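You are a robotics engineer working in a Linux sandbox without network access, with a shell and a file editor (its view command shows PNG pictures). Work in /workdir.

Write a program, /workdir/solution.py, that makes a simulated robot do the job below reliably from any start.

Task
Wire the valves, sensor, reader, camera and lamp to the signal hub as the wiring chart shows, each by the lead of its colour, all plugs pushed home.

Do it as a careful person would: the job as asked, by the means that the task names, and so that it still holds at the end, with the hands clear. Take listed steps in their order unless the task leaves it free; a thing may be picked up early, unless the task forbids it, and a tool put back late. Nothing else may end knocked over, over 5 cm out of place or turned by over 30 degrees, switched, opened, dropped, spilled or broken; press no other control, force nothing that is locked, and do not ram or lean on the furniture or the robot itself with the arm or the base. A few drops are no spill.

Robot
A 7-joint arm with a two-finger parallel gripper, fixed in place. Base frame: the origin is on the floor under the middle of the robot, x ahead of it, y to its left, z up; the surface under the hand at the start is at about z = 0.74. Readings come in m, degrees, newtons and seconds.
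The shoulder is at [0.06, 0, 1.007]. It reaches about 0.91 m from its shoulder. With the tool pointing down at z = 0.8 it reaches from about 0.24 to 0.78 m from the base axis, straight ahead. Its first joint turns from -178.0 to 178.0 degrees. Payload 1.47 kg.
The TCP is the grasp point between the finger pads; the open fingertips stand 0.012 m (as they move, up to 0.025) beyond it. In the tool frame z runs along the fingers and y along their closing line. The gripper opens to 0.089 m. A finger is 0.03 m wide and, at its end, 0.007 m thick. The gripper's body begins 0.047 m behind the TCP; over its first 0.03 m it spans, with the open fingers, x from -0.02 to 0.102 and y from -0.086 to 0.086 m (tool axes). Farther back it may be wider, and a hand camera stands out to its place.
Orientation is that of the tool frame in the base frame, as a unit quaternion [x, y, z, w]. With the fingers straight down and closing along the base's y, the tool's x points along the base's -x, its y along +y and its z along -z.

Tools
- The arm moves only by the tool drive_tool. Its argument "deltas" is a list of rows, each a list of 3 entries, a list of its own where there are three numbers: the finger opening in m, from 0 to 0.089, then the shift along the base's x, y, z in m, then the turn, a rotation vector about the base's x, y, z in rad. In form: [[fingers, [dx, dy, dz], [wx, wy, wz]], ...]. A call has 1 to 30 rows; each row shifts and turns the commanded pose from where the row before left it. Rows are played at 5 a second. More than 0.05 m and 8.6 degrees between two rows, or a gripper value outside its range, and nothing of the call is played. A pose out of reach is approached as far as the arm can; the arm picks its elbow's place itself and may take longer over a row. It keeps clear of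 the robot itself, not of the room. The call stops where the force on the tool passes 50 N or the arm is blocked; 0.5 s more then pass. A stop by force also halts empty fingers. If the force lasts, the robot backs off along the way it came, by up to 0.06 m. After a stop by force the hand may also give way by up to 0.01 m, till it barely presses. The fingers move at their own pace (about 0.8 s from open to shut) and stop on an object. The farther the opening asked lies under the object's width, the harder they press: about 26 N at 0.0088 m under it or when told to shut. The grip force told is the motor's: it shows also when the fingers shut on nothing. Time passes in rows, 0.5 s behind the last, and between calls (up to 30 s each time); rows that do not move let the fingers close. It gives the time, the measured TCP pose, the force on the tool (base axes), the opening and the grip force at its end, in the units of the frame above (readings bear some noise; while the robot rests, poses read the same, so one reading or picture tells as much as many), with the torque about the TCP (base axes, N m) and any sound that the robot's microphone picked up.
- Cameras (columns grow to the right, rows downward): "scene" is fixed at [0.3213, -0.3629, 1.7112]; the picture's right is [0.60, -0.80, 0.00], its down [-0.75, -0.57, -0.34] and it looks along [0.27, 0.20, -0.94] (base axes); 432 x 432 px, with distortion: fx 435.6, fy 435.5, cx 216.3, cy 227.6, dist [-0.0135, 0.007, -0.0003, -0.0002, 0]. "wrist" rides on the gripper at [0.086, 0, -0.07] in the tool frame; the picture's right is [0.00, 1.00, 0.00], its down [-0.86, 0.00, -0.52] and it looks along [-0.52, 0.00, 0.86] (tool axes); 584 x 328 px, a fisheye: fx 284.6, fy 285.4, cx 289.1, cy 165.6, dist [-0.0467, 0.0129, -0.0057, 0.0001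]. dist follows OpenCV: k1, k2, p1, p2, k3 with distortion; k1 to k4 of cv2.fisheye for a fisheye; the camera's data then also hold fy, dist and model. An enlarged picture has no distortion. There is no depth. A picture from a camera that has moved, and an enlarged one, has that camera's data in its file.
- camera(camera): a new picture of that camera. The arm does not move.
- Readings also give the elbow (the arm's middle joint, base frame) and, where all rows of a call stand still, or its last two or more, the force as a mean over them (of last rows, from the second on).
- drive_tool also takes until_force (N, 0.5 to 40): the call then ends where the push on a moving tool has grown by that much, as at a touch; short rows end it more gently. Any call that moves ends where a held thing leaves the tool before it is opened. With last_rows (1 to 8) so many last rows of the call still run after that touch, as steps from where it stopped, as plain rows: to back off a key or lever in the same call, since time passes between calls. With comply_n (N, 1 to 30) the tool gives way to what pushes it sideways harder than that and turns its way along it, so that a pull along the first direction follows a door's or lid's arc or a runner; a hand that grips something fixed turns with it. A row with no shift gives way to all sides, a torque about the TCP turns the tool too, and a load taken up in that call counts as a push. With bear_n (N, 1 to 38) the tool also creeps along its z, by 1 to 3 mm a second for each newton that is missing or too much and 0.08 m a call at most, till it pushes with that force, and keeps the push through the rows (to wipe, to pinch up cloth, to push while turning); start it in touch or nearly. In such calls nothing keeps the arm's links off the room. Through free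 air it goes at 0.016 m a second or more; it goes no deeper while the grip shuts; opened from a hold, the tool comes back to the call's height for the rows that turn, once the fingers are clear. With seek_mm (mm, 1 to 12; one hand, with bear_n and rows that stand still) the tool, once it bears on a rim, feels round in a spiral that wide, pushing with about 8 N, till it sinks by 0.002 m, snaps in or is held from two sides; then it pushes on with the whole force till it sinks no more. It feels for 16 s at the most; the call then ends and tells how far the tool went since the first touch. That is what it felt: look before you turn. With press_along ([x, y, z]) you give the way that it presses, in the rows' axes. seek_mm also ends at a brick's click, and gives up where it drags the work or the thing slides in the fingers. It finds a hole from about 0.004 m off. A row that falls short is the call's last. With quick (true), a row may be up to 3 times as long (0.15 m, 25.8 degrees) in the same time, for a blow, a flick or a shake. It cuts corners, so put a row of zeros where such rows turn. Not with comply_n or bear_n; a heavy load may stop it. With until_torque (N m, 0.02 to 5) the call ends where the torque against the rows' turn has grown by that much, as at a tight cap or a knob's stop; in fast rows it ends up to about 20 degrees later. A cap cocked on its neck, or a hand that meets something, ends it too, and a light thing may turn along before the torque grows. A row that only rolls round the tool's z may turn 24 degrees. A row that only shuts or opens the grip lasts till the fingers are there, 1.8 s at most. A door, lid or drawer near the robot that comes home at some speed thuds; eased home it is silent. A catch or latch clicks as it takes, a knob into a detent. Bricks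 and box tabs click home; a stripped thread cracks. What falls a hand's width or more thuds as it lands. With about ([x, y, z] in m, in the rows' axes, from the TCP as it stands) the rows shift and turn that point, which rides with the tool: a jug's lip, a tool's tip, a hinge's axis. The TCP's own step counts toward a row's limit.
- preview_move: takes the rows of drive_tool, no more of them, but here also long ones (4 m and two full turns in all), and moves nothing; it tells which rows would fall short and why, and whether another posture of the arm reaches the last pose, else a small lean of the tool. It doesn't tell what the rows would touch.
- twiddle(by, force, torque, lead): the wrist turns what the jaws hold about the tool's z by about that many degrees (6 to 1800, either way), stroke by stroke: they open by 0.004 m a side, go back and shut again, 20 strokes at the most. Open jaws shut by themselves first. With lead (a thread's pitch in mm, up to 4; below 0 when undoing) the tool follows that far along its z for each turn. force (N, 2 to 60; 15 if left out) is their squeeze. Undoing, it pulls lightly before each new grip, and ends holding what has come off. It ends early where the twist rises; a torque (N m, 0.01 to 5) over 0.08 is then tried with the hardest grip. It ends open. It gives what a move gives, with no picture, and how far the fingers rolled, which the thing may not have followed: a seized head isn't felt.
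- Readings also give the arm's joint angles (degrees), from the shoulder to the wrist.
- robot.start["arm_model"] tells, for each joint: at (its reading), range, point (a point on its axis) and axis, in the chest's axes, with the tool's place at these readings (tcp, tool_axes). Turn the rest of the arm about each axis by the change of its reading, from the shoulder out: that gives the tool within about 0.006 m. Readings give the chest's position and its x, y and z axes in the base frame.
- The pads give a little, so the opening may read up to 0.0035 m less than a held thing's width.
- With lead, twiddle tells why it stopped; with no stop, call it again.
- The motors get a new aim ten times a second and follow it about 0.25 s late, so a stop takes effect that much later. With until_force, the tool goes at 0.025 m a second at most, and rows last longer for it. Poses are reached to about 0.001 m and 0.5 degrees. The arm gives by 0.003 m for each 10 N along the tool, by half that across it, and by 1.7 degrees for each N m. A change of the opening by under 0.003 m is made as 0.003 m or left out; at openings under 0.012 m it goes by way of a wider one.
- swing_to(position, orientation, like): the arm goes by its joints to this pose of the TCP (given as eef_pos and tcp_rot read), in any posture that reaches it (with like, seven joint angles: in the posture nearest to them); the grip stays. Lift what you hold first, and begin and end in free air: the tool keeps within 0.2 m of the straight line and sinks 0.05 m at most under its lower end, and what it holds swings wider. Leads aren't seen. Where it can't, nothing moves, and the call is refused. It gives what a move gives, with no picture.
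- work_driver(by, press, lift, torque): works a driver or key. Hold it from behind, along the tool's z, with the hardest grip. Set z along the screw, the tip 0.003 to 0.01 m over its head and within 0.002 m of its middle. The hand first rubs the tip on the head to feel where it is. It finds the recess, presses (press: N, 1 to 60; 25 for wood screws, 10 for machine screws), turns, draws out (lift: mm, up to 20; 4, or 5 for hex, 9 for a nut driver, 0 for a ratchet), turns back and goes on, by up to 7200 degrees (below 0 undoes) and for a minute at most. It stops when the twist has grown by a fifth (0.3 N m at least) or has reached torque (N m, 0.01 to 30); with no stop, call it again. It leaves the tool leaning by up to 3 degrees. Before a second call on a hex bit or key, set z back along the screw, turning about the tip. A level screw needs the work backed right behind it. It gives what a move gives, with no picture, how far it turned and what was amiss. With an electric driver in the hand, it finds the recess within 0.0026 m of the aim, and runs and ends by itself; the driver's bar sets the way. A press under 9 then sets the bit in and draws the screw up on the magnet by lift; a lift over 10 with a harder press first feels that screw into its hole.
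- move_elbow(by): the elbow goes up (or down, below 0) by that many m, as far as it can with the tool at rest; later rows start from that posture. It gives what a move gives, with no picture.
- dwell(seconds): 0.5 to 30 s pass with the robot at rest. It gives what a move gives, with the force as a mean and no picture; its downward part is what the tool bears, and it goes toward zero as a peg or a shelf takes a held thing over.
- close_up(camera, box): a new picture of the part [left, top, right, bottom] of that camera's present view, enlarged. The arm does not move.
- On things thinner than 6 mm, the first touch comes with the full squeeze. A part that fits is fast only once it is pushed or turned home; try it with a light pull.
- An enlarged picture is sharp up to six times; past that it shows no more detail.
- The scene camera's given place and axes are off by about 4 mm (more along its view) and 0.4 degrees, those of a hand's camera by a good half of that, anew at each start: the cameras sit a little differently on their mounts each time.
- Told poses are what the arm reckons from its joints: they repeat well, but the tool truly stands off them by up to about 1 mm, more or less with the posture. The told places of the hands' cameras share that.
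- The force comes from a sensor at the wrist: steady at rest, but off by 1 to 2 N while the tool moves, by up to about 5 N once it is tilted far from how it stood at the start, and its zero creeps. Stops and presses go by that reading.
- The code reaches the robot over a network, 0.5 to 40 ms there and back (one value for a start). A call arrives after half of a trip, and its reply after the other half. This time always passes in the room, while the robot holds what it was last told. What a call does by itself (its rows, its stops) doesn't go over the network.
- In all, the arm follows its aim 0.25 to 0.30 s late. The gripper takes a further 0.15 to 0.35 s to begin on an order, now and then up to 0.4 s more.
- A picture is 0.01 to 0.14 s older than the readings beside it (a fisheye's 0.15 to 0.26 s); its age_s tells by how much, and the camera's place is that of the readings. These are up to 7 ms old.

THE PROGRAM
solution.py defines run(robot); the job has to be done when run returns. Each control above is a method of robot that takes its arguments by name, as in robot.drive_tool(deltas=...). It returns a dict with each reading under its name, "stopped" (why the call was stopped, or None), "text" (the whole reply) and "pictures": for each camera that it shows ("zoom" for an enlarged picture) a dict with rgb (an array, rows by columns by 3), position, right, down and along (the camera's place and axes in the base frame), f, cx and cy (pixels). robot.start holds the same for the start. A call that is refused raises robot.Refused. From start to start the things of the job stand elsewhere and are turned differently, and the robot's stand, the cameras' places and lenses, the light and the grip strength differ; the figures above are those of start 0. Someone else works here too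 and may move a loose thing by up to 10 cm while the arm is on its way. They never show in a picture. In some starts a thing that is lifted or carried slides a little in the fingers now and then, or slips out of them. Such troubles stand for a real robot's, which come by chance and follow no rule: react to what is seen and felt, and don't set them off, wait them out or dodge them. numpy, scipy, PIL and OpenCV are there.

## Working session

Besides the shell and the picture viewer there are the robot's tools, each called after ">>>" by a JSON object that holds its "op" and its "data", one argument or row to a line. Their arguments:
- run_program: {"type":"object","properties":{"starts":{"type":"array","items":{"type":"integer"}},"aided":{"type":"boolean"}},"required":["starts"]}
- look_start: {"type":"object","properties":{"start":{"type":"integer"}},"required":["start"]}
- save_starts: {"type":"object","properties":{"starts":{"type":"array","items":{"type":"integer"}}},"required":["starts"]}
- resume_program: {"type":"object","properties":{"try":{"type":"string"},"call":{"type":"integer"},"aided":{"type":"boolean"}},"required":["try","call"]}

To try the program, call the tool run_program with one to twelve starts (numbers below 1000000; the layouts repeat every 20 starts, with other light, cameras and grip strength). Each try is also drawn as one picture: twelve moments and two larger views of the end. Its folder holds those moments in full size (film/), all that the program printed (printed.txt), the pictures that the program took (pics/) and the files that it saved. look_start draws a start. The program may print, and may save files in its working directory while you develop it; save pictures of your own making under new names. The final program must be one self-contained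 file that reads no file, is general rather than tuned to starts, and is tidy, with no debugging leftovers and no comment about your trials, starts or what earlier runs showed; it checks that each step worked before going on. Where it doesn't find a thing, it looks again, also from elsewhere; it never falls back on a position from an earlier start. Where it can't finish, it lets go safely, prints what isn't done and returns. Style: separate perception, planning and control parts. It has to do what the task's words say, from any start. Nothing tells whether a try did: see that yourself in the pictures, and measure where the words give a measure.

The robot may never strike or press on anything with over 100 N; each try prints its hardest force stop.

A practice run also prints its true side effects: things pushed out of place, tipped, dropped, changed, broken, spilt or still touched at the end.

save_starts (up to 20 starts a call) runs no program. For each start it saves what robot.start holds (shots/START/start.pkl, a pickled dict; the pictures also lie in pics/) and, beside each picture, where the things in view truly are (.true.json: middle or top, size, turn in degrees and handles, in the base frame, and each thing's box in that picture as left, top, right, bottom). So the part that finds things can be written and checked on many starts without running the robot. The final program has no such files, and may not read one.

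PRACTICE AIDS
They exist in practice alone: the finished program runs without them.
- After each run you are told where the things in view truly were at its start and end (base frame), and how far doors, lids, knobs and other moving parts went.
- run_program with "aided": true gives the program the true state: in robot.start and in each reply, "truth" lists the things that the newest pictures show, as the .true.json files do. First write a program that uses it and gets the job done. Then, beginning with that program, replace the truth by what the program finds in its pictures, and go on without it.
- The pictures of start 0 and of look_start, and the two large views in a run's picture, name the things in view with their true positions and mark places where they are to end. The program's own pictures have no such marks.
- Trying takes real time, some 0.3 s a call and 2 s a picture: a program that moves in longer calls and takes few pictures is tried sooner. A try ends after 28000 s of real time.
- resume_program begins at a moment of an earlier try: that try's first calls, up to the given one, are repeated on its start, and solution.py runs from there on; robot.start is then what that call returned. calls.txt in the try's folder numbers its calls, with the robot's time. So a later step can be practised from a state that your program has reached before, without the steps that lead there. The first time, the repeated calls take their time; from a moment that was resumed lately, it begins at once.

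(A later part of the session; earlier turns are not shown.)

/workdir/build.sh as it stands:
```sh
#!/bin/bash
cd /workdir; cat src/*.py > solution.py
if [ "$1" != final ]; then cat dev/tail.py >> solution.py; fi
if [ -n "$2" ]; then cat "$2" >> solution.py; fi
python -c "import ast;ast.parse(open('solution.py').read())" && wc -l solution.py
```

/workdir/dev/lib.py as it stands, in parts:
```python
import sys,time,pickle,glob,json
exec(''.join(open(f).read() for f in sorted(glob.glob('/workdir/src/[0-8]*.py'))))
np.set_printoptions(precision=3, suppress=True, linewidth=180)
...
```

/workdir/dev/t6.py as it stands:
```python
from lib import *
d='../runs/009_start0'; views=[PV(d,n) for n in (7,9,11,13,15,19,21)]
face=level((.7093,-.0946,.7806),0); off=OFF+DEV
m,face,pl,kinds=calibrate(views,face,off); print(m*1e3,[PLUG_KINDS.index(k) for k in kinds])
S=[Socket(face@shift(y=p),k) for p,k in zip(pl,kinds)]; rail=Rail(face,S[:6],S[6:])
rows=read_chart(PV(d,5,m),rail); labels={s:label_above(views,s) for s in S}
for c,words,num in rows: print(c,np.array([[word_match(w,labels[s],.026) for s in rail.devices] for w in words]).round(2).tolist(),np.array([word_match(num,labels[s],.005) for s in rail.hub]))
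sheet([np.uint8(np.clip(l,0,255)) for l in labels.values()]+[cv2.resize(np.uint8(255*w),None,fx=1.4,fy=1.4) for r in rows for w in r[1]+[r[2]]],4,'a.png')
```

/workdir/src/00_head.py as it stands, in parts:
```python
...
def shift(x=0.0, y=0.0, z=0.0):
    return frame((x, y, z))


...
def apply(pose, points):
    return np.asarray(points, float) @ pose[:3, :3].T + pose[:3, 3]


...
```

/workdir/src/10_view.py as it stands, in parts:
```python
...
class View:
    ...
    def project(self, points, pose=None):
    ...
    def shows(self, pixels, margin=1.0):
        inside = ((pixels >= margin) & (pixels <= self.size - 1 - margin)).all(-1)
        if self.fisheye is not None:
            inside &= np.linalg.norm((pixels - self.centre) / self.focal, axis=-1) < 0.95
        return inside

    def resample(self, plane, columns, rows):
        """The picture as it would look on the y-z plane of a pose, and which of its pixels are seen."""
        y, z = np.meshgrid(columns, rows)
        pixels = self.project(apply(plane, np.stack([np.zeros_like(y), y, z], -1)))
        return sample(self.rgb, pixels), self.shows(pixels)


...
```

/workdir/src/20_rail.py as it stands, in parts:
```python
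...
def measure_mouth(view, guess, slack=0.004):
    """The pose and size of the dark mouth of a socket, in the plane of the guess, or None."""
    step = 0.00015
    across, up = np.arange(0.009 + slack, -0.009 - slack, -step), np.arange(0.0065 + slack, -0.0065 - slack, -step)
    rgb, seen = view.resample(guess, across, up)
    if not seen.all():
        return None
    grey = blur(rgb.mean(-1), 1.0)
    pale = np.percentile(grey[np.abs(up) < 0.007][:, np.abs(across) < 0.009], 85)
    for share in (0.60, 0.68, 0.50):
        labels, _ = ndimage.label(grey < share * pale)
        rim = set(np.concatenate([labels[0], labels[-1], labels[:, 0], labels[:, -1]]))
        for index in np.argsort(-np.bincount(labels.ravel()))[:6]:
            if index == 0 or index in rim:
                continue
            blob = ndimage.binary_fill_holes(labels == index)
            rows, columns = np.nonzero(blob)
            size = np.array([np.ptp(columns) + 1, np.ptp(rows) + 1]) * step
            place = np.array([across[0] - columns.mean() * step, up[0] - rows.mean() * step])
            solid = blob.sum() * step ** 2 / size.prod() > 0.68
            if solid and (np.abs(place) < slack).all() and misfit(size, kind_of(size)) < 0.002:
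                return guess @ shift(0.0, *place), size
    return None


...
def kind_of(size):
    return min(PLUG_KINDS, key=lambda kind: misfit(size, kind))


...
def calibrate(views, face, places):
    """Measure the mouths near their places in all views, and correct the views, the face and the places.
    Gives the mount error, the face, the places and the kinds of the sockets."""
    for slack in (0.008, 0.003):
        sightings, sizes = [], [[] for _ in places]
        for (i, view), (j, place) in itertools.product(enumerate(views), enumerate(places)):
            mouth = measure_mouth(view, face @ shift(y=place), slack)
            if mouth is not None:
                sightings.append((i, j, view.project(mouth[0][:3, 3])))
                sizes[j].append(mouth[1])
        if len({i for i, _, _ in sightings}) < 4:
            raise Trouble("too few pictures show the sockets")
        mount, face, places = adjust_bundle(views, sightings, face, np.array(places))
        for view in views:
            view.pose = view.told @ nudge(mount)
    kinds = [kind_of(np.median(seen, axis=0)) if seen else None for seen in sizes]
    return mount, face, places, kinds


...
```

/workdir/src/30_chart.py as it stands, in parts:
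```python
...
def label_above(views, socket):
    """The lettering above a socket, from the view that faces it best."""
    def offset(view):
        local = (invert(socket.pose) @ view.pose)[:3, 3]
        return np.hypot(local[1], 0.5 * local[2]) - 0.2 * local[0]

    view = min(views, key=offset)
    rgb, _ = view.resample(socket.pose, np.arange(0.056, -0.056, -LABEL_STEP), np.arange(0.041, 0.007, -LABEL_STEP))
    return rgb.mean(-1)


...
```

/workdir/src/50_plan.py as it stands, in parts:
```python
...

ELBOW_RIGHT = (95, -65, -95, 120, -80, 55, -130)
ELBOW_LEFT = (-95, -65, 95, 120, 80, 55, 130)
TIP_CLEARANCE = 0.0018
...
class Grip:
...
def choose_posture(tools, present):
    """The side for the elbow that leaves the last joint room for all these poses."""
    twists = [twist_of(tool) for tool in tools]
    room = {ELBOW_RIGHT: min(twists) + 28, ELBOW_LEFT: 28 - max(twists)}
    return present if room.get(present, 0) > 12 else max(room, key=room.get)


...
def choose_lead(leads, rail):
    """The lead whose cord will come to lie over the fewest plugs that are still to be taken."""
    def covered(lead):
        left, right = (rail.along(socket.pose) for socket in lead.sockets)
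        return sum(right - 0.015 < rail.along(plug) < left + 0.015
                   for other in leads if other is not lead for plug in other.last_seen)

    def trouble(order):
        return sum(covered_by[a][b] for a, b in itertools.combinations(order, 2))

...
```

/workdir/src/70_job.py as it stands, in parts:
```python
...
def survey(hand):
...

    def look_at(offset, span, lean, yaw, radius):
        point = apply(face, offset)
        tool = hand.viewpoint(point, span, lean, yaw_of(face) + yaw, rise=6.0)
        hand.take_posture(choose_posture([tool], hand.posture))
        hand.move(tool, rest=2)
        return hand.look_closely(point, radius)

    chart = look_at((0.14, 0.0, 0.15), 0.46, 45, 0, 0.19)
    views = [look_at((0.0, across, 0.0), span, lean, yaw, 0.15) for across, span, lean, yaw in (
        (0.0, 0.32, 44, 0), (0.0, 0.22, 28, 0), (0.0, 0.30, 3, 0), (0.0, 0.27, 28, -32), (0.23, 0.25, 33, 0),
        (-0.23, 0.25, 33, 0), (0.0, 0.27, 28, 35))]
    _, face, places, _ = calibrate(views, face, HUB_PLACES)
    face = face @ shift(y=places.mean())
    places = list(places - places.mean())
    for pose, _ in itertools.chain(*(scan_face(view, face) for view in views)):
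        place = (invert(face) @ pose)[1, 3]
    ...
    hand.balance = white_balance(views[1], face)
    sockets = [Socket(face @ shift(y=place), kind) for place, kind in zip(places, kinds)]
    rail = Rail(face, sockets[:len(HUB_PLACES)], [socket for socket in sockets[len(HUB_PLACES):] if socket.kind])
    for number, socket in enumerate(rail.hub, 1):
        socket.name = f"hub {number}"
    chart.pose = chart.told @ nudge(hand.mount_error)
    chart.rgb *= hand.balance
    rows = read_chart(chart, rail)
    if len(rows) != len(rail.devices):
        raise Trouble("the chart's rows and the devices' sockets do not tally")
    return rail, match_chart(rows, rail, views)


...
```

View /workdir/dev/a.png

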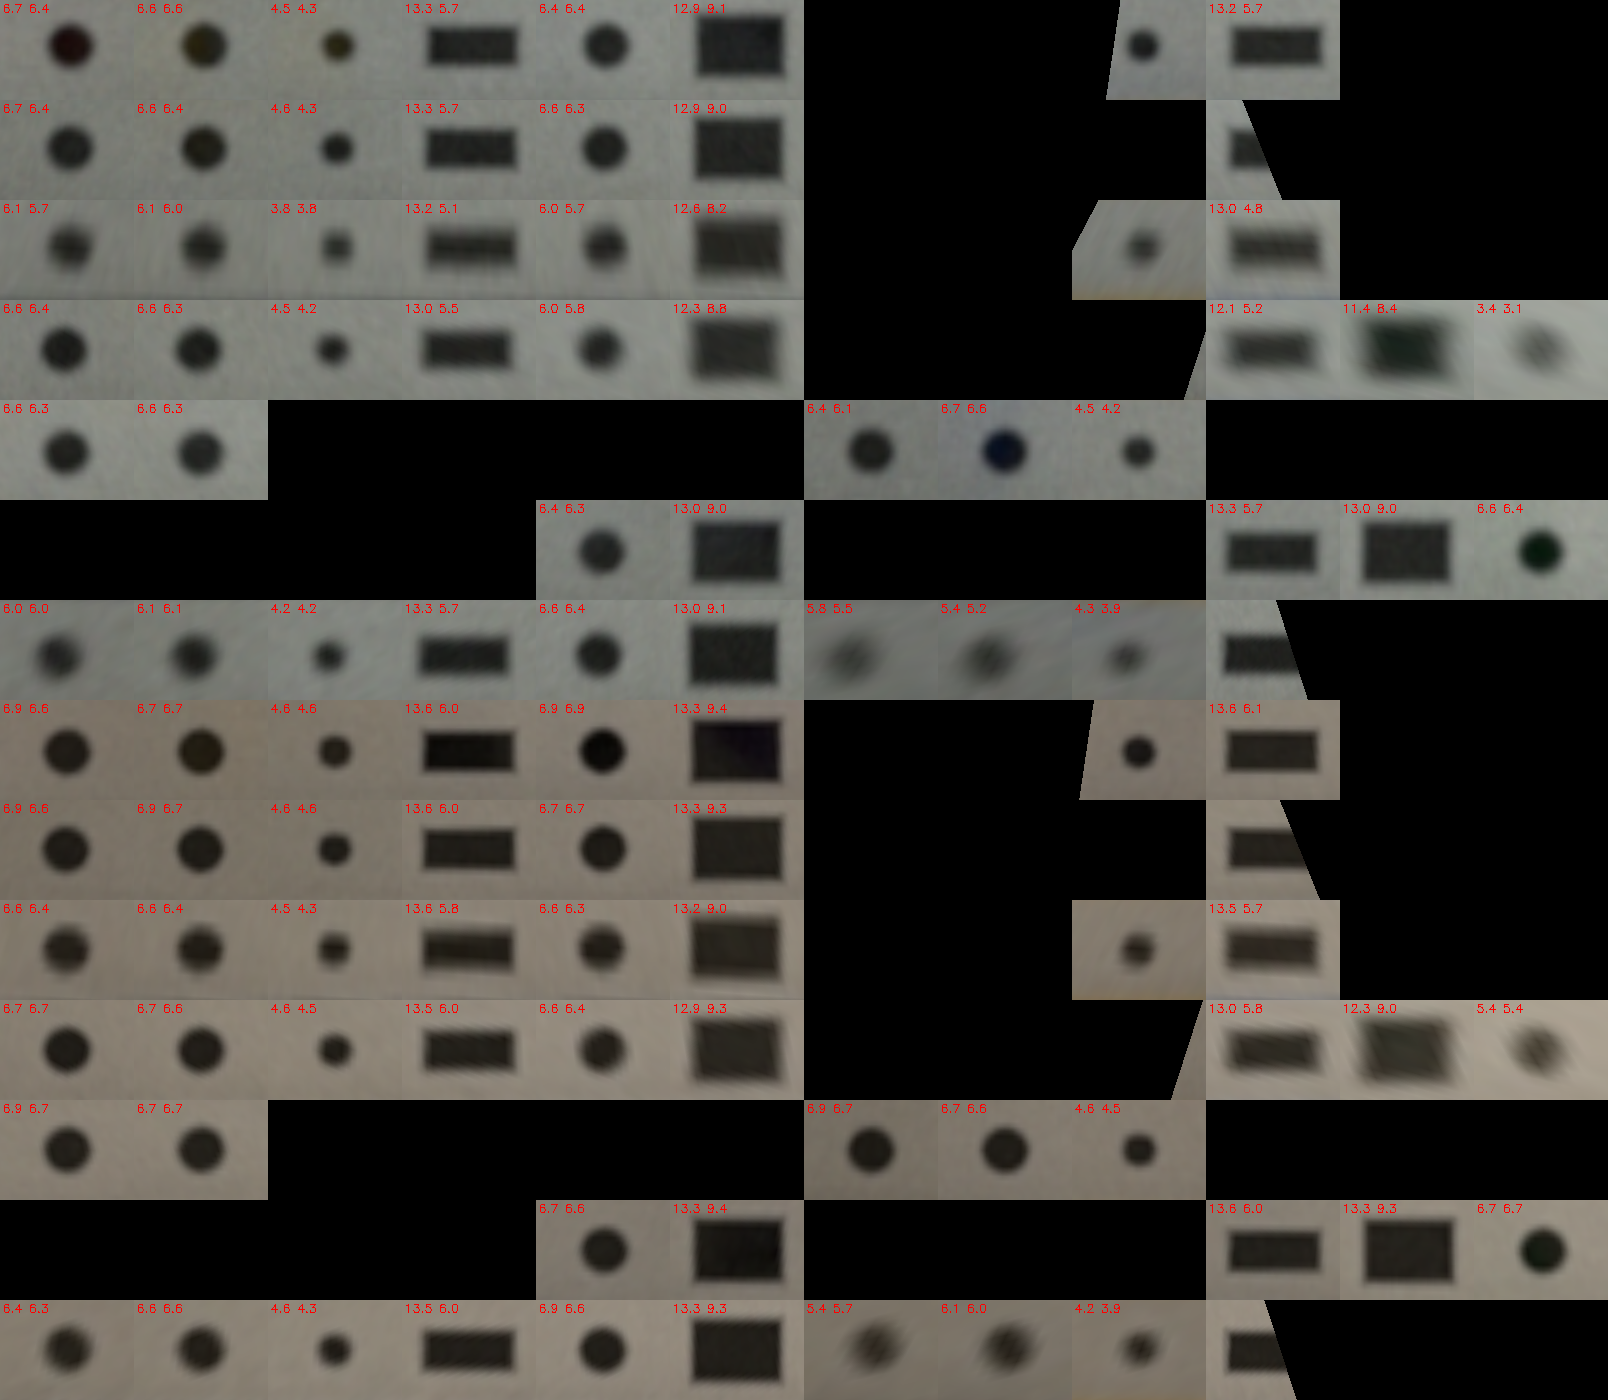

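```bash
cd /workdir; python - <<'EOF'
def sub(p,*pairs):
    p='/workdir/src/'+p; s=open(p).read()
    for a,b in zip(pairs[::2],pairs[1::2]):
        assert s.count(a)==1,(p,a,s.count(a)); s=s.replace(a,b)
    open(p,'w').write(s)
sub('10_view.py','''    def resample(self, plane''','''    def detail(self, plane, half_width, half_height):
        """Pixels to a metre on a patch of the y-z plane of a pose; none unless all of it shows."""
        corners = [(0.0, y * half_width, z * half_height) for y, z in ((1, 1), (1, -1), (-1, -1), (-1, 1))]
        pixels = self.project(apply(plane, corners))
        area = cv2.contourArea(np.float32(pixels)) * self.shows(pixels).all()
        return np.sqrt(area / (4 * half_width * half_height))

    def resample(self, plane''')
sub('20_rail.py','''    if not seen.all():
        return None''','''    if not seen.all() or view.detail(guess, 0.005, 0.005) < 1000:
        return None''',
'''                sizes[j].append(mouth[1])''','''                sizes[j].append((view.detail(mouth[0], 0.005, 0.005), tuple(mouth[1])))''',
'''kind_of(np.median(seen, axis=0)) if''','''kind_of(max(seen)[1]) if''')
s=open('/workdir/src/30_chart.py').read(); a=s.index('''    """The lettering above a socket'''); b=s.index("    rgb, _ = view.resample(socket.pose")
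sub('30_chart.py',s[a:b],'''    """The lettering above a socket, from the view that shows it best."""
    view = max(views, key=lambda view: view.detail(socket.pose @ shift(z=0.024), 0.045, 0.017))
''')
s=open('/workdir/src/50_plan.py').read(); a=s.index('''    def covered(lead):'''); b=s.index("    def trouble(order)")
sub('50_plan.py',s[a:b],'','''ELBOW_RIGHT = (95, -65, -95, 120, -80, 55, -130)
ELBOW_LEFT = (-95, -65, 95, 120, 80, 55, 130)''','''ELBOW_RIGHT = (-85, 65, 85, 120, -80, 55, -130)
ELBOW_LEFT = (85, 65, -85, 120, 80, 55, 130)''',
'''min(twists) + 28, ELBOW_LEFT: 28 - max(twists)}
    return present if room.get(present, 0) > 12''','''min(twists) + 20, ELBOW_LEFT: 20 - max(twists)}
    return present if room.get(present, 0) > 7''')
sub('70_job.py','look_at((0.14, 0.0, 0.15), 0.46, 45, 0, 0.19)','look_at((0.14, 0.0, 0.15), 0.46, 45, 0, 0.23)',
'''    if len(rows) != len(rail.devices):''','''    if len(rows) != len(rail.hub) or len(rows) > len(rail.devices):''')
EOF
cat > dev/sub.py <<'EOF'
def sub(p,*pairs):
    p='/workdir/src/'+p; s=open(p).read()
    for a,b in zip(pairs[::2],pairs[1::2]):
        assert s.count(a)==1,(p,a,s.count(a)); s=s.replace(a,b)
    open(p,'w').write(s)
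def between(p,a,b,new):
    p='/workdir/src/'+p; s=open(p).read(); i=s.index(a); j=s.index(b,i) if b else len(s)
    open(p,'w').write(s[:i]+new+s[j:])
EOF
cd dev; python t6.py | cut -c1-150; cd ..; ./build.sh dev
```

```text
[-0.155  -2.7765 -2.9303  2.0432  3.8408 -0.3912] [0, 0, 1, 2, 0, 3, 0, 0, 1, 2, 3, 0]
red [[0.9399999976158142, 0.49000000953674316, 0.5699999928474426, 0.46000000834465027, 0.5, 0.3700000047683716], [0.9300000071525574, 0.9399999976158
blue [[0.5299999713897705, 0.9300000071525574, 0.6000000238418579, 0.5400000214576721, 0.5199999809265137, 0.3700000047683716], [0.9599999785423279, 0
yellow [[0.44999998807907104, 0.4399999976158142, 0.8899999856948853, 0.44999998807907104, 0.3799999952316284, 0.25999999046325684]] [0.7118 0.6848 0.
black [[0.36000001430511475, 0.4000000059604645, 0.4300000071525574, 0.8399999737739563, 0.44999998807907104, 0.3499999940395355]] [0.6879 0.6594 0.72
green [[0.4099999964237213, 0.44999998807907104, 0.41999998688697815, 0.5099999904632568, 0.7099999785423279, 0.949999988079071]] [0.4363 0.4374 0.600
purple [[0.3700000047683716, 0.38999998569488525, 0.4000000059604645, 0.5199999809265137, 0.8700000047683716, 0.5099999904632568]] [0.4991 0.5095 0.59
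1283 solution.py
```

>>> {"op": "run_program", "data": {
  "starts": [1,2,5]
}}

```text
start 1: the program ran to its end; ended at 401 s after 250 calls; force stops 0; side effects: none; picture: runs/010_start1/film.png
truly, at the start (base frame, m): red lead middle [0.475, 0.049, 0.743]; red plug middle [0.583, 0.097, 0.747], turned -79.0 degrees; red plug middle [0.593, 0.046, 0.747], turned -79.0 degrees; blue lead middle [0.543, 0.14, 0.743]; blue plug middle [0.646, 0.198, 0.747], turned -74.0 degrees; blue plug middle [0.661, 0.148, 0.747], turned -74.0 degrees; yellow lead middle [0.535, -0.016, 0.743]; yellow plug middle [0.655, 0.002, 0.747], turned -94.0 degrees; yellow plug middle [0.651, -0.049, 0.747], turned -94.0 degrees; black lead middle [0.522, -0.128, 0.743]; black plug middle [0.64, -0.12, 0.747], turned -99.0 degrees; black plug middle [0.632, -0.171, 0.747], turned -99.0 degrees; green lead middle [0.465, -0.379, 0.743]; green plug middle [0.569, -0.321, 0.747], turned -73.0 degrees; green plug middle [0.583, -0.371, 0.747], turned -73.0 degrees; purple lead middle [0.534, -0.224, 0.743]
truly, at the end (base frame, m): red lead middle [0.475, 0.049, 0.743]; red plug middle [0.583, 0.097, 0.747], turned -79.0 degrees; red plug middle [0.593, 0.046, 0.747], turned -79.0 degrees; blue lead middle [0.551, 0.039, 0.755]; blue plug middle [0.604, 0.16, 0.747], turned -51.0 degrees; blue plug middle [0.693, 0.005, 0.781], turned -90.0 degrees; yellow lead middle [0.534, -0.014, 0.743]; yellow plug middle [0.652, 0.029, 0.747], turned -79.0 degrees; yellow plug middle [0.651, -0.049, 0.747], turned -94.0 degrees; black lead middle [0.522, -0.128, 0.743]; black plug middle [0.64, -0.12, 0.747], turned -99.0 degrees; black plug middle [0.632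, -0.171, 0.747], turned -99.0 degrees; green lead middle [0.546, -0.206, 0.752]; green plug middle [0.687, -0.156, 0.778], turned -86.0 degrees; green plug middle [0.581, -0.351, 0.747], turned -146.0 degrees; purple lead middle [0.535, -0.222, 0.743]
.5 p-0.2 r0.3) F[ 0.09 -0.02 -0.28] o30.1 j[  8  69 -90  74  70  96 146] 
    #246 camera 0 {} 1.5s
  look_down = TableMap cpu0.3
  find_plugs[TableMap, green, 0.0150] = [[0.8891, (592.3,-368.0,747.2 y-54.0 p0.0 r0.0)], [0.5493, (703.6,-137.3,747.2 y6.0 p0.0 r0.0)]] cpu0.2
  find = TableMap cpu0.6
  pairings[green, [(592.3,-368.0,747.2 y-54.0 p0.0 r0.0)], Rail] = [[(592.3,-368.0,747.2 y-54.0 p0.0 r0.0), the green lead's device]] cpu0.0
> inspect [green, (592.3,-368.0,747.2 y-54.0 p0.0 r0.0), the green lead's device] [666s]
    #247 close_up 0 {'box': [237, 23, 387, 173]} 1.9s
  fit_plug[[pic247], (592.3,-368.0,747.2 y-54.0 p0.0 r0.0), green, 0.0150, [0.0040, 0.0040, 0.0020, 4.0000, 4.0000, 10.0000]] = [(591.4,-367.2,745.1 y-56.4 p-0.2 r0.3), 0.8743] cpu0.1
    #248 drive_tool 6 {} 1.1s t=397.9 (578.6,-347.9,837.4 y-56.6 p-8.0 r-0.3) F[ 0.21 -0.08 -0.39] o30.1 j[ 20  78 -89  90  80  81 166] 
    #249 close_up 0 {'box': [193, 29, 389, 225]} 1.5s
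  fit_plug[[pic249], (591.4,-367.2,745.1 y-56.4 p-0.2 r0.3), green, 0.0150, [0.0040, 0.0040, 0.0020, 4.0000, 4.0000, 10.0000]] = [(591.8,-369.1,744.6 y-56.4 p-1.6 r0.0), 0.9655] cpu0.0
  find_plugs[TableMap, red, 0.0150] = [] cpu0.0
  find_plugs[TableMap, blue, 0.0150] = [] cpu0.0
  find_plugs[TableMap, yellow, 0.0150] = [] cpu0.0
  find_plugs[TableMap, black, 0.0190] = [] cpu0.0
  find_plugs[TableMap, green, 0.0150] = [[0.9356, (592.3,-367.0,747.2 y-54.0 p0.0 r0.0)]] cpu0.1
  find_plugs[TableMap, purple, 0.0190] = [] cpu0.0
  inspect = [(591.8,-369.1,744.6 y-56.4 p-1.6 r0.0), [[(709.7,-96.1,739.7 y0.0 p0.0 r0.0), [0.0000, -0.3610, 0.0000], [0.2000, 0.3518, 0.0820]], [(709.7,-96.1,739.7 y0.0 p0.0 r0.0), [0.0650, -0.3410, 0.0000], [0.3000, 0.3318, 0.2000]], [(709.8,-266.2,779.7 y0.0 p0.0 r0.0), [0.0080, -0.0350, 0.0000], [0.1000, 0.0350, 0.1250]], [(709.5,200.7,779.7 y0.0 p0.0 r0.0), [0.0080, -0.0350, 0.0000], [0.1000, 0.0350, 0.1250]], [(709.5,156.7,779.7 y0.0 p0.0 r0.0), [0.0080, -0.0350, 0.0000], [0.1000, 0.0350, 0.1250]], [(709.5,81.8,779.7 y0.0 p0.0 r0.0), [0.0080, -0.0350, 0.0000], [0.1000, 0.0350, 0.1250]] ..12], Clutter] cpu0.7
  plan_grips[(591.8,-369.1,744.6 y-56.4 p-1.6 r0.0), green, the green lead's device, Rail, [[(709.7,-96.1,739.7 y0.0 p0.0 r0.0), [0.0000, -0.3610, 0.0000], [0.2000, 0.3518, 0.0820]], = [] cpu0.0
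there is no room to take the green plug
    #250 drive_tool 12 {} 1.9s t=401.4 (439.8,0.1,1029.0 y-0.0 p-20.0 r0.2) F[ 0.  -0.3 -0.2] o30.1 j[  93   79 -132  138   67   96  128] 
END 673 s real

start 2: the program ran to its end; ended at 327 s after 217 calls; force stops 0; side effects: none; picture: runs/010_start2/film.png
truly, at the start (base frame, m): red lead middle [0.446, 0.216, 0.743]; red plug middle [0.564, 0.225, 0.747], turned -99.0 degrees; red plug middle [0.556, 0.173, 0.747], turned -99.0 degrees; blue lead middle [0.547, 0.266, 0.743]; blue plug middle [0.644, 0.311, 0.747], turned -61.0 degrees; blue plug middle [0.67, 0.266, 0.747], turned -61.0 degrees; yellow lead middle [0.537, 0.123, 0.743]; yellow plug middle [0.652, 0.161, 0.747], turned -84.0 degrees; yellow plug middle [0.657, 0.109, 0.747], turned -84.0 degrees; black lead middle [0.482, 0.027, 0.743]; black plug middle [0.6, 0.043, 0.747], turned -95.0 degrees; black plug middle [0.595, -0.009, 0.747], turned -95.0 degrees; green lead middle [0.532, -0.226, 0.743]; green plug middle [0.647, -0.197, 0.747], turned -88.0 degrees; green plug middle [0.649, -0.249, 0.747], turned -88.0 degrees; purple lead middle [0.495, -0.099, 0.743]
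truly, at the end (base frame, m): red lead middle [0.446, 0.216, 0.743]; red plug middle [0.564, 0.225, 0.747], turned -99.0 degrees; red plug middle [0.557, 0.178, 0.747], turned -94.0 degrees; blue lead middle [0.522, 0.248, 0.746]; blue plug middle [0.645, 0.31, 0.747], turned -52.0 degrees; blue plug middle [0.6, 0.156, 0.756], turned -92.0 degrees; yellow lead middle [0.538, 0.122, 0.743]; yellow plug middle [0.654, 0.159, 0.748], turned -80.0 degrees; yellow plug middle [0.657, 0.109, 0.747], turned -84.0 degrees; black lead middle [0.482, 0.027, 0.743]; black plug middle [0.6, 0.043, 0.747], turned -95.0 degrees; black plug middle [0.595, -0.009, 0.747], turned -95.0 degrees; green lead middle [0.569, -0.087, 0.753]; green plug middle [0.688, -0.006, 0.779], turned -87.0 degrees; green plug middle [0.644, -0.224, 0.747], turned -137.0 degrees; purple lead middle [0.495, -0.099, 0.743]
   78  -59   88 -152] 
    #213 camera 0 {} 1.4s
  look_down = TableMap cpu0.3
  find_plugs[TableMap, green, 0.0150] = [[0.9235, (652.7,-237.7,748.6 y-48.0 p0.0 r0.0)], [0.6044, (715.8,21.9,748.6 y6.0 p0.0 r0.0)]] cpu0.3
  find = TableMap cpu0.7
  pairings[green, [(652.7,-237.7,748.6 y-48.0 p0.0 r0.0)], Rail] = [[(652.7,-237.7,748.6 y-48.0 p0.0 r0.0), the green lead's device]] cpu0.0
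> inspect [green, (652.7,-237.7,748.6 y-48.0 p0.0 r0.0), the green lead's device] [515s]
    #214 close_up 0 {'box': [235, 21, 389, 175]} 1.9s
  fit_plug[[pic214], (652.7,-237.7,748.6 y-48.0 p0.0 r0.0), green, 0.0150, [0.0040, 0.0040, 0.0020, 4.0000, 4.0000, 10.0000]] = [(654.7,-237.1,746.3 y-47.3 p0.2 r0.9), 0.8371] cpu0.1
    #215 drive_tool 6 {} 1.2s t=323.1 (639.3,-220.0,838.7 y-47.5 p-7.6 r0.2) F[ 0.29  0.62 -0.19] o30.0 j[ -70   61   73   92  -68   71 -117] 
    #216 close_up 0 {'box': [183, 22, 385, 224]} 1.5s
  fit_plug[[pic216], (654.7,-237.1,746.3 y-47.3 p0.2 r0.9), green, 0.0150, [0.0040, 0.0040, 0.0020, 4.0000, 4.0000, 10.0000]] = [(656.3,-238.6,745.1 y-47.3 p-1.6 r-0.4), 0.9448] cpu0.1
  find_plugs[TableMap, red, 0.0150] = [] cpu0.0
  find_plugs[TableMap, blue, 0.0150] = [] cpu0.0
  find_plugs[TableMap, yellow, 0.0150] = [] cpu0.0
  find_plugs[TableMap, black, 0.0190] = [] cpu0.0
  find_plugs[TableMap, green, 0.0150] = [[0.9565, (653.7,-236.8,748.6 y-48.0 p0.0 r0.0)]] cpu0.2
  find_plugs[TableMap, purple, 0.0190] = [[0.6831, (624.1,-145.8,748.6 y-18.0 p0.0 r0.0)]] cpu0.2
  inspect = [(656.3,-238.6,745.1 y-47.3 p-1.6 r-0.4), [[(707.9,55.6,741.1 y0.0 p0.0 r0.0), [0.0000, -0.3597, 0.0000], [0.2000, 0.3767, 0.0820]], [(707.9,55.6,741.1 y0.0 p0.0 r0.0), [0.0650, -0.3397, 0.0000], [0.3000, 0.3567, 0.2000]], [(707.9,-114.0,781.1 y0.0 p0.0 r0.0), [0.0080, -0.0350, 0.0000], [0.1000, 0.0350, 0.1250]], [(707.8,377.3,781.1 y0.0 p0.0 r0.0), [0.0080, -0.0350, 0.0000], [0.1000, 0.0350, 0.1250]], [(707.8,350.9,781.1 y0.0 p0.0 r0.0), [0.0080, -0.0350, 0.0000], [0.1000, 0.0350, 0.1250]], [(707.8,307.3,781.1 y0.0 p0.0 r0.0), [0.0080, -0.0350, 0.0000], [0.1000, 0.0350, 0.1250]] ..11], Clutter] cpu1.1
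  plan_grips[(656.3,-238.6,745.1 y-47.3 p-1.6 r-0.4), green, the green lead's device, Rail, [[(707.9,55.6,741.1 y0.0 p0.0 r0.0), [0.0000, -0.3597, 0.0000], [0.2000, 0.3767, 0.0820]], = [] cpu0.0
there is no room to take the green plug
    #217 drive_tool 10 {} 1.8s t=326.6 (440.1,-0.6,1030.0 y0.3 p-20.4 r-0.3) F[-0.1  0.1 -0.1] o30.0 j[-109   63  132  140  -55   77 -136] 
END 522 s real

start 5: the program ran to its end; ended at 334 s after 211 calls; force stops 0; side effects: none; picture: runs/010_start5/film.png
truly, at the start (base frame, m): red lead middle [0.518, 0.137, 0.743]; red plug middle [0.636, 0.124, 0.747], turned -109.0 degrees; red plug middle [0.619, 0.075, 0.747], turned -109.0 degrees; blue lead middle [0.543, 0.222, 0.743]; blue plug middle [0.654, 0.264, 0.747], turned -82.0 degrees; blue plug middle [0.661, 0.213, 0.747], turned -82.0 degrees; yellow lead middle [0.533, 0.012, 0.743]; yellow plug middle [0.653, 0.029, 0.747], turned -94.0 degrees; yellow plug middle [0.649, -0.023, 0.747], turned -94.0 degrees; black lead middle [0.54, -0.111, 0.743]; black plug middle [0.648, -0.076, 0.747], turned -77.0 degrees; black plug middle [0.66, -0.127, 0.747], turned -77.0 degrees; green lead middle [0.479, -0.359, 0.743]; green plug middle [0.58, -0.296, 0.747], turned -71.0 degrees; green plug middle [0.597, -0.346, 0.747], turned -71.0 degrees; purple lead middle [0.461, -0.168, 0.743]
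truly, at the end (base frame, m): red lead middle [0.519, 0.137, 0.743]; red plug middle [0.636, 0.124, 0.747], turned -109.0 degrees; red plug middle [0.621, 0.079, 0.747], turned -108.0 degrees; blue lead middle [0.497, 0.144, 0.743]; blue plug middle [0.605, 0.207, 0.747], turned -83.0 degrees; blue plug middle [0.608, 0.056, 0.747], turned -121.0 degrees; yellow lead middle [0.533, 0.012, 0.743]; yellow plug middle [0.653, 0.029, 0.747], turned -94.0 degrees; yellow plug middle [0.649, -0.023, 0.747], turned -94.0 degrees; black lead middle [0.54, -0.111, 0.743]; black plug middle [0.648, -0.076, 0.747], turned -77.0 degrees; black plug middle [0.66, -0.127, 0.747], turned -77.0 degrees; green lead middle [0.551, -0.169, 0.752]; green plug middle [0.688, -0.105, 0.778], turned -89.0 degrees; green plug middle [0.593, -0.32, 0.747], turned -146.0 degrees; purple lead middle [0.461, -0.168, 0.743]
0.2) F[0.16 0.48 0.78] o29.9 j[ -77   62   82   76  -61   90 -153] 
    #207 camera 0 {} 1.4s
  look_down = TableMap cpu0.4
  find_plugs[TableMap, green, 0.0150] = [[0.9028, (602.8,-335.2,747.7 y-54.0 p0.0 r0.0)], [0.5871, (704.4,-81.6,747.7 y6.0 p0.0 r0.0)]] cpu0.3
  find = TableMap cpu0.7
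  pairings[green, [(602.8,-335.2,747.7 y-54.0 p0.0 r0.0)], Rail] = [[(602.8,-335.2,747.7 y-54.0 p0.0 r0.0), the green lead's device]] cpu0.0
> inspect [green, (602.8,-335.2,747.7 y-54.0 p0.0 r0.0), the green lead's device] [511s]
    #208 close_up 0 {'box': [237, 22, 389, 174]} 2.0s
  fit_plug[[pic208], (602.8,-335.2,747.7 y-54.0 p0.0 r0.0), green, 0.0150, [0.0040, 0.0040, 0.0020, 4.0000, 4.0000, 10.0000]] = [(602.5,-334.8,746.1 y-56.3 p0.2 r0.6), 0.8302] cpu0.1
    #209 drive_tool 6 {} 1.5s t=329.9 (590.1,-315.8,838.4 y-56.4 p-8.0 r0.1) F[0.53 0.46 0.36] o29.9 j[ -81   62   75   93  -70   71 -117] 
    #210 close_up 0 {'box': [188, 24, 386, 222]} 1.4s
  fit_plug[[pic210], (602.5,-334.8,746.1 y-56.3 p0.2 r0.6), green, 0.0150, [0.0040, 0.0040, 0.0020, 4.0000, 4.0000, 10.0000]] = [(602.7,-336.5,745.5 y-56.3 p-1.2 r-0.1), 0.9655] cpu0.1
  find_plugs[TableMap, red, 0.0150] = [] cpu0.0
  find_plugs[TableMap, blue, 0.0150] = [] cpu0.0
  find_plugs[TableMap, yellow, 0.0150] = [] cpu0.0
  find_plugs[TableMap, black, 0.0190] = [] cpu0.0
  find_plugs[TableMap, green, 0.0150] = [[0.9410, (602.8,-334.1,747.7 y-54.0 p0.0 r0.0)]] cpu0.2
  find_plugs[TableMap, purple, 0.0190] = [] cpu0.0
  inspect = [(602.7,-336.5,745.5 y-56.3 p-1.2 r-0.1), [[(709.5,-46.1,740.2 y-0.0 p0.0 r0.0), [0.0000, -0.3611, 0.0000], [0.2000, 0.3523, 0.0820]], [(709.5,-46.1,740.2 y-0.0 p0.0 r0.0), [0.0650, -0.3411, 0.0000], [0.3000, 0.3323, 0.2000]], [(709.5,-216.2,780.2 y-0.0 p0.0 r0.0), [0.0080, -0.0350, 0.0000], [0.1000, 0.0350, 0.1250]], [(709.5,251.2,780.2 y-0.0 p0.0 r0.0), [0.0080, -0.0350, 0.0000], [0.1000, 0.0350, 0.1250]], [(709.5,207.1,780.2 y-0.0 p0.0 r0.0), [0.0080, -0.0350, 0.0000], [0.1000, 0.0350, 0.1250]], [(709.5,132.0,780.2 y-0.0 p0.0 r0.0), [0.0080, -0.0350, 0.0000], [0.1000, 0.0350, 0.1250]] ..10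], Clutter] cpu0.9
  plan_grips[(602.7,-336.5,745.5 y-56.3 p-1.2 r-0.1), green, the green lead's device, Rail, [[(709.5,-46.1,740.2 y-0.0 p0.0 r0.0), [0.0000, -0.3611, 0.0000], [0.2000, 0.3523, 0.0820] = [] cpu0.0
there is no room to take the green plug
    #211 drive_tool 11 {} 2.0s t=333.5 (439.1,0.2,1030.5 y0.0 p-20.3 r-0.2) F[0.5 0.4 0.6] o29.9 j[-109   63  132  140  -55   78 -136] 
END 519 s real
```

```bash
cd /workdir; cat > dev/log.sh <<'EOF'
#!/bin/bash
grep -v "find_plugs.* = \[\] \|look_down = \|find = \|inspect = " runs/$1/printed.txt | sed -e 's/\[0.00[0-9]0, 0.00[0-9]*, 0.00[0-9]*, [0-9.]*, [0-9.]*, [0-9.]*\]//' -e 's/ cpu0\.[0-4]$//' -e 's/plan_grips\[.*\] = /plan_grips = /' -e 's/ p0.0 r0.0//g' | cut -c1-${2:-230}
EOF
chmod +x dev/log.sh; dev/log.sh 010_start1 | sed -n '25,135p'; dev/log.sh 010_start1 | grep -v "^ \|^>"
```

```text
  read_chart[pic5, Rail] = [[red, [<(24, 84)>, <(24, 114)>], <(28, 21)>], [blue, [<(24, 96)>, <(23, 107)>], <(28, 21)>], [yellow, [<(32, 174)>], <(29, 22)>], [black, [<(34, 179)>], <(29, 23)>], [green, [<(35, 123)>], <(29, 22)>], 
  match_chart[[[red, [<(24, 84)>, <(24, 114)>], <(28, 21)>], [blue, [<(24, 96)>, <(23, 107)>], <(28, 21)>], [yellow, [<(32, 174)>], <(29, 22)>], [black, [<(34, 179)>], <(29, 23)>], [g = [red, blue, yellow, black, green, purple] cp
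SURVEY (709.7,-96.1,779.7 y0.0) [-1.791  0.003 -1.789  4.67   1.924  3.153] [0.958 0.98  1.069] [('red', [("the red lead's device", np.float64(0.2968)), ('hub 2', np.float64(0.06))], 0), ('blue', [("the blue lead's device", np.flo
> run [] [58s]
> scan_table [] [58s]
> look_down [[ 0.6   -0.336  0.78 ]] [58s]
    #22 drive_tool 12 {} 9.2s t=51.2 (597.6,-334.1,924.8 y-29.2 p0.1 r0.2) F[ 0.07 -0.13 -0.07] o30.1 j[ 10  71 -91  71  72  97 147] 
    #23 camera 0 {} 2.6s
  find_plugs[TableMap, yellow, 0.0150] = [[0.8921, (666.5,-49.9,747.2 y6.0)]]
  find_plugs[TableMap, black, 0.0190] = [[0.9559, (647.6,-174.3,747.2 y-6.0)], [0.9047, (656.6,-123.3,747.2 y-6.0)]] cpu0.8
  find_plugs[TableMap, green, 0.0150] = [[0.9253, (584.0,-317.7,747.2 y18.0)], [0.9073, (600.1,-366.7,747.2 y18.0)]]
  find_plugs[TableMap, purple, 0.0190] = [[0.9779, (668.7,-217.3,747.2 y-6.0)], [0.9648, (661.7,-269.3,747.2 y-6.0)]]
> look_down [[ 0.6   -0.096  0.78 ]] [71s]
    #24 drive_tool 8 {} 2.6s t=55.0 (597.5,-94.1,924.6 y-9.2 p0.1 r-0.1) F[-0.18  0.45 -0.29] o30.1 j[  50   72 -100   97   71   97  139] 
    #25 camera 0 {} 1.4s
  find_plugs[TableMap, red, 0.0150] = [[0.9954, (599.2,98.5,747.2 y12.0)], [0.9932, (609.2,47.5,747.2 y12.0)]]
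  find_plugs[TableMap, blue, 0.0150] = [[0.9956, (661.7,201.1,747.2 y18.0)], [0.9931, (676.7,151.1,747.2 y18.0)]]
  find_plugs[TableMap, yellow, 0.0150] = [[0.9952, (664.6,-53.5,747.2 y-6.0)], [0.9941, (668.5,-1.5,747.2 y-6.0)]]
  find_plugs[TableMap, black, 0.0190] = [[0.9369, (655.6,-122.5,747.2 y-6.0)], [0.9283, (647.6,-173.5,747.2 y-6.0)]] cpu0.5
  find_plugs[TableMap, green, 0.0150] = [[0.8783, (584.0,-316.9,747.2 y18.0)], [0.8601, (600.5,-369.5,747.2 y12.0)]]
  find_plugs[TableMap, purple, 0.0190] = [[0.9401, (661.7,-268.5,747.2 y-6.0)], [0.9386, (668.7,-217.5,747.2 y-6.0)]]
> look_down [[0.6   0.124 0.78 ]] [78s]
    #26 drive_tool 8 {} 3.4s t=59.4 (596.4,124.1,924.2 y11.8 p-0.1 r0.2) F[ 0.41  0.69 -0.23] o30.1 j[  72   74 -101   96   73   98  141] 
    #27 camera 0 {} 2.1s
  find_plugs[TableMap, red, 0.0150] = [[0.9810, (599.2,97.7,747.2 y12.0)], [0.9612, (609.2,47.7,747.2 y12.0)]]
  find_plugs[TableMap, blue, 0.0150] = [[0.9934, (676.7,151.4,747.2 y18.0)], [0.9907, (662.7,201.4,747.2 y18.0)]]
  find_plugs[TableMap, yellow, 0.0150] = [[0.9909, (668.5,-1.2,747.2 y-6.0)], [0.9902, (665.6,-53.2,747.2 y-6.0)]]
  find_plugs[TableMap, black, 0.0190] = [[0.8194, (656.6,-120.2,747.2 y-6.0)], [0.6734, (647.7,-167.6,747.2 y0.0)]] cpu0.9
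  find_plugs[TableMap, purple, 0.0190] = [[0.9123, (669.4,-219.9,747.2 y-12.0)]]
  choose_lead[[red, blue, yellow, black, green, purple], Rail] = [red, yellow, blue, purple, black, green]
> plug_in [red] [86s]
> find [red] [86s]
> look_down [[0.584 0.073 0.747]] [86s]
    #28 drive_tool 4 {} 2.3s t=62.9 (581.3,73.2,925.2 y7.1 p-0.1 r-0.1) F[ 0.19 -0.16 -0.2 ] o30.1 j[  71   73 -102  102   71   97  139] 
    #29 camera 0 {} 1.5s
  find_plugs[TableMap, red, 0.0150] = [[0.9943, (599.2,98.1,747.2 y12.0)], [0.9891, (609.2,47.1,747.2 y12.0)]]
  pairings[red, [(599.2,98.1,747.2 y12.0), (609.2,47.1,747.2 y12.0)], Rail] = [[(599.2,98.1,747.2 y12.0), the red lead's device], [(609.2,47.1,747.2 y12.0), hub 2]]
> inspect [red, (599.2,98.1,747.2 y12.0), the red lead's device] [91s]
    #30 close_up 0 {'box': [237, 21, 389, 173]} 2.0s
  fit_plug[[pic30], (599.2,98.1,747.2 y12.0), red, 0.0150, ] = [(601.3,98.9,744.5 y11.2 p-2.0 r1.2), 0.9542]
    #31 drive_tool 6 {} 1.8s t=65.5 (439.3,0.6,1030.5 y0.0 p-20.0 r-0.1) F[0.3 0.  0. ] o30.1 j[  93   79 -132  138   66   95  128] 
    #32 swing_to 0 {'position': [0.44, 0.0, 1.03], 'like': [-85, 65, 85, 120, -80, 55, -130]} 7.4s t=75.2 (440.0,0.5,1030.3 y0.2 p-20.1 r-0.0) F[ 0.1 -0.1 -0.2] o30.1 j[-108   64  132  140  -56   78 -136] 
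    #33 drive_tool 9 {} 2.4s t=77.5 (578.3,94.2,837.8 y10.9 p-7.7 r-0.0) F[ 0.57  0.22 -0.53] o30.1 j[ -58   56   81  117  -67   62 -139] 
    #34 close_up 0 {'box': [193, 24, 389, 220]} 1.5s
  fit_plug[[pic34], (601.3,98.9,744.5 y11.2 p-2.0 r1.2), red, 0.0150, ] = [(602.8,99.1,744.0 y11.2 p-3.4 r0.3), 0.9524]
  find_plugs[TableMap, red, 0.0150] = [[0.9983, (600.2,98.9,747.2 y12.0)], [0.9920, (610.2,47.9,747.2 y12.0)]]
  fit_plug[[pic30], (610.2,47.9,747.2 y12.0), red, 0.0150, ] = [(610.8,47.4,745.5 y11.1 p0.0 r0.2), 0.9281]
  find_plugs[TableMap, blue, 0.0150] = [[0.5113, (636.1,188.9,747.2 y12.0)]]
  plan_grips[(602.8,99.1,744.0 y11.2 p-3.4 r0.3), red, the red lead's device, Rail, [[(709.7,-96.1,739.7 y0.0), [0.0000, -0.3610, 0.0000], [0.2000, 0.3518, 0.0820]], [(709. = []
there is no room to take the red plug
> plug_in [red] [106s]
> find [red] [106s]
> look_down [[0.584 0.073 0.747]] [106s]
    #35 drive_tool 5 {} 1.6s t=79.9 (580.7,73.0,925.2 y7.2 p-0.4 r0.2) F[-0.17 -0.05  0.14] o30.1 j[ -58   50   87  105  -52   78 -145] 
    #36 camera 0 {} 1.4s
  find_plugs[TableMap, red, 0.0150] = [[0.9871, (599.2,98.6,747.2 y12.0)], [0.9742, (609.2,47.6,747.2 y12.0)]]
  pairings[red, [(599.2,98.6,747.2 y12.0), (609.2,47.6,747.2 y12.0)], Rail] = [[(599.2,98.6,747.2 y12.0), the red lead's device], [(609.2,47.6,747.2 y12.0), hub 2]]
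> inspect [red, (599.2,98.6,747.2 y12.0), the red lead's device] [110s]
    #37 close_up 0 {'box': [237, 21, 389, 173]} 1.9s
  fit_plug[[pic37], (599.2,98.6,747.2 y12.0), red, 0.0150, ] = [(601.4,99.1,743.9 y11.1 p-2.8 r0.4), 0.9542]
    #38 drive_tool 5 {} 1.6s t=82.0 (578.3,94.8,837.1 y10.8 p-7.6 r-0.0) F[ 0.33  0.32 -0.5 ] o30.1 j[ -58   55   80  116  -66   62 -139] 
    #39 close_up 0 {'box': [193, 25, 389, 221]} 1.5s
  fit_plug[[pic39], (601.4,99.1,743.9 y11.1 p-2.8 r0.4), red, 0.0150, ] = [(602.9,99.2,743.9 y11.2 p-3.4 r0.3), 0.9388]
  find_plugs[TableMap, red, 0.0150] = [[0.9928, (599.2,98.6,747.2 y12.0)], [0.9887, (609.2,47.6,747.2 y12.0)]]
  fit_plug[[pic37], (609.2,47.6,747.2 y12.0), red, 0.0150, ] = [(610.5,47.6,745.6 y11.0 p0.6 r-0.0), 0.9542]
  find_plugs[TableMap, blue, 0.0150] = [[0.5414, (638.7,194.2,747.2 y18.0)], [0.4720, (659.7,201.3,747.2 y18.0)]]
  plan_grips[(602.9,99.2,743.9 y11.2 p-3.4 r0.3), red, the red lead's device, Rail, [[(709.7,-96.1,739.7 y0.0), [0.0000, -0.3610, 0.0000], [0.2000, 0.3518, 0.0820]], [(709. = []
there is no room to take the red plug
> plug_in [red] [116s]
> find [red] [116s]
> look_down [[0.584 0.073 0.747]] [116s]
    #40 drive_tool 5 {} 1.7s t=84.3 (581.1,73.3,925.0 y7.5 p-0.3 r-0.3) F[-0.29 -0.05  0.16] o30.1 j[ -57   51   87  104  -52   79 -145] 
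    #41 camera 0 {} 1.5s
  find_plugs[TableMap, red, 0.0150] = [[0.9938, (599.2,97.9,747.2 y12.0)], [0.9838, (609.2,46.9,747.2 y12.0)]]
  pairings[red, [(599.2,97.9,747.2 y12.0), (609.2,46.9,747.2 y12.0)], Rail] = [[(599.2,97.9,747.2 y12.0), the red lead's device], [(609.2,46.9,747.2 y12.0), hub 2]]
> inspect [red, (599.2,97.9,747.2 y12.0), the red lead's device] [119s]
    #42 close_up 0 {'box': [237, 21, 389, 173]} 1.9s
  fit_plug[[pic42], (599.2,97.9,747.2 y12.0), red, 0.0150, ] = [(601.2,99.0,744.4 y11.2 p-2.6 r1.2), 0.9608]
    #43 drive_tool 5 {} 1.1s t=86.5 (578.1,94.9,837.5 y10.9 p-7.9 r0.2) F[ 0.57  0.42 -0.33] o30.1 j[ -58   55   81  117  -66   62 -139] 
    #44 close_up 0 {'box': [191, 24, 387, 220]} 2.0s
  fit_plug[[pic44], (601.2,99.0,744.4 y11.2 p-2.6 r1.2), red, 0.0150, ] = [(602.6,99.2,744.2 y11.2 p-3.7 r0.8), 0.9320]
  find_plugs[TableMap, red, 0.0150] = [[0.9983, (600.2,99.0,747.2 y12.0)], [0.9923, (610.2,48.0,747.2 y12.0)]]
  fit_plug[[pic42], (610.2,48.0,747.2 y12.0), red, 0.0150, ] = [(610.5,47.5,745.7 y11.1 p-0.1 r0.1), 0.9216]
  find_plugs[TableMap, blue, 0.0150] = [[0.5136, (636.1,189.0,747.2 y12.0)]]
  plan_grips[(602.6,99.2,744.2 y11.2 p-3.7 r0.8), red, the red lead's device, Rail, [[(709.7,-96.1,739.7 y0.0), [0.0000, -0.3610, 0.0000], [0.2000, 0.3518, 0.0820]], [(709. = []
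there is no room to take the red plug
> plug_in [red] [125s]
> find [red] [125s]
> look_down [[0.584 0.072 0.747]] [125s]
    #45 drive_tool 5 {} 1.9s t=89.0 (581.3,72.5,924.9 y7.3 p-0.2 r-0.0) F[ 0.01 -0.31 -0.01] o30.1 j[ -58   50   87  104  -52   78 -145] 
    #46 camera 0 {} 1.6s
  find_plugs[TableMap, red, 0.0150] = [[0.9933, (599.2,98.3,747.2 y12.0)], [0.9811, (609.2,47.3,747.2 y12.0)]]
  pairings[red, [(599.2,98.3,747.2 y12.0), (609.2,47.3,747.2 y12.0)], Rail] = [[(599.2,98.3,747.2 y12.0), the red lead's device], [(609.2,47.3,747.2 y12.0), hub 2]]
> inspect [red, (599.2,98.3,747.2 y12.0), the red lead's device] [129s]
    #47 close_up 0 {'box': [238, 21, 390, 173]} 2.0s
  fit_plug[[pic47], (599.2,98.3,747.2 y12.0), red, 0.0150, ] = [(600.9,99.2,745.2 y11.5 p-1.3 r4.1), 0.9481]
    #48 drive_tool 5 {} 1.1s t=91.1 (578.0,94.7,837.9 y11.2 p-7.8 r0.0) F[ 0.5   0.16 -0.38] o30.1 j[ -58   55   80  117  -66   62 -139] 
    #49 close_up 0 {'box': [192, 24, 388, 220]} 1.9s
  fit_plug[[pic49], (600.9,99.2,745.2 y11.5 p-1.3 r4.1), red, 0.0150, ] = [(602.9,99.1,744.2 y11.2 p-3.3 r0.8), 0.9388]
  find_plugs[TableMap, red, 0.0150] = [[0.9958, (600.2,99.3,747.2 y12.0)], [0.9876, (610.2,48.3,747.2 y12.0)]]
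  fit_plug[[pic47], (610.2,48.3,747.2 y12.0), red, 0.0150, ] = [(610.6,47.6,745.7 y11.0 p0.1 r0.1), 0.9412]
  find_plugs[TableMap, blue, 0.0150] = [[0.5298, (636.7,194.0,747.2 y18.0)], [0.4543, (657.7,201.0,747.2 y18.0)]]
  plan_grips[(602.9,99.1,744.2 y11.2 p-3.3 r0.8), red, the red lead's device, Rail, [[(709.7,-96.1,739.7 y0.0), [0.0000, -0.3610, 0.0000], [0.2000, 0.3518, 0.0820]], [(709. = []
there is no room to take the red plug
> plug_in [yellow] [135s]
> find [yellow] [135s]
> look_down [[ 0.647 -0.027  0.747]] [135s]
    #50 drive_tool 7 {} 1.7s t=94.0 (643.7,-26.4,925.2 y-2.1 p0.2 r-0.0) F[ 0.57 -0.19  0.06] o30.1 j[ -54   53   79   88  -53   82 -150] 
    #51 camera 0 {} 1.7s
  find_plugs[TableMap, yellow, 0.0150] = [[0.9940, (665.6,-53.7,747.2 y-6.0)], [0.9921, (668.5,-1.7,747.2 y-6.0)]]
  pairings[yellow, [(665.6,-53.7,747.2 y-6.0), (668.5,-1.7,747.2 y-6.0)], Rail] = [[(668.5,-1.7,747.2 y-6.0), the yellow lead's device], [(665.6,-53.7,747.2 y-6.0), hub 3]]
SURVEY (709.7,-96.1,779.7 y0.0) [-1.791  0.003 -1.789  4.67   1.924  3.153] [0.958 0.98  1.069] [('red', [("the red lead's device", np.float64(0.2968)), ('hub 2', np.float64(0.06))], 0), ('blue', [("the blue lead's device", np.flo
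there is no room to take the red plug
there is no room to take the red plug
there is no room to take the red plug
there is no room to take the red plug
there is no room to take the yellow plug
there is no room to take the yellow plug
there is no room to take the yellow plug
there is no room to take the yellow plug
the blue plug does not sit well in the fingers
the blue plug does not sit well in the fingers
the blue plug does not sit well in the fingers
there is no room to take the purple plug
there is no room to take the purple plug
there is no room to take the purple plug
there is no room to take the purple plug
there is no room to take the black plug
there is no room to take the black plug
there is no room to take the black plug
there is no room to take the black plug
there is no room to take the green plug
there is no room to take the green plug
there is no room to take the green plug
END 673 s real
```

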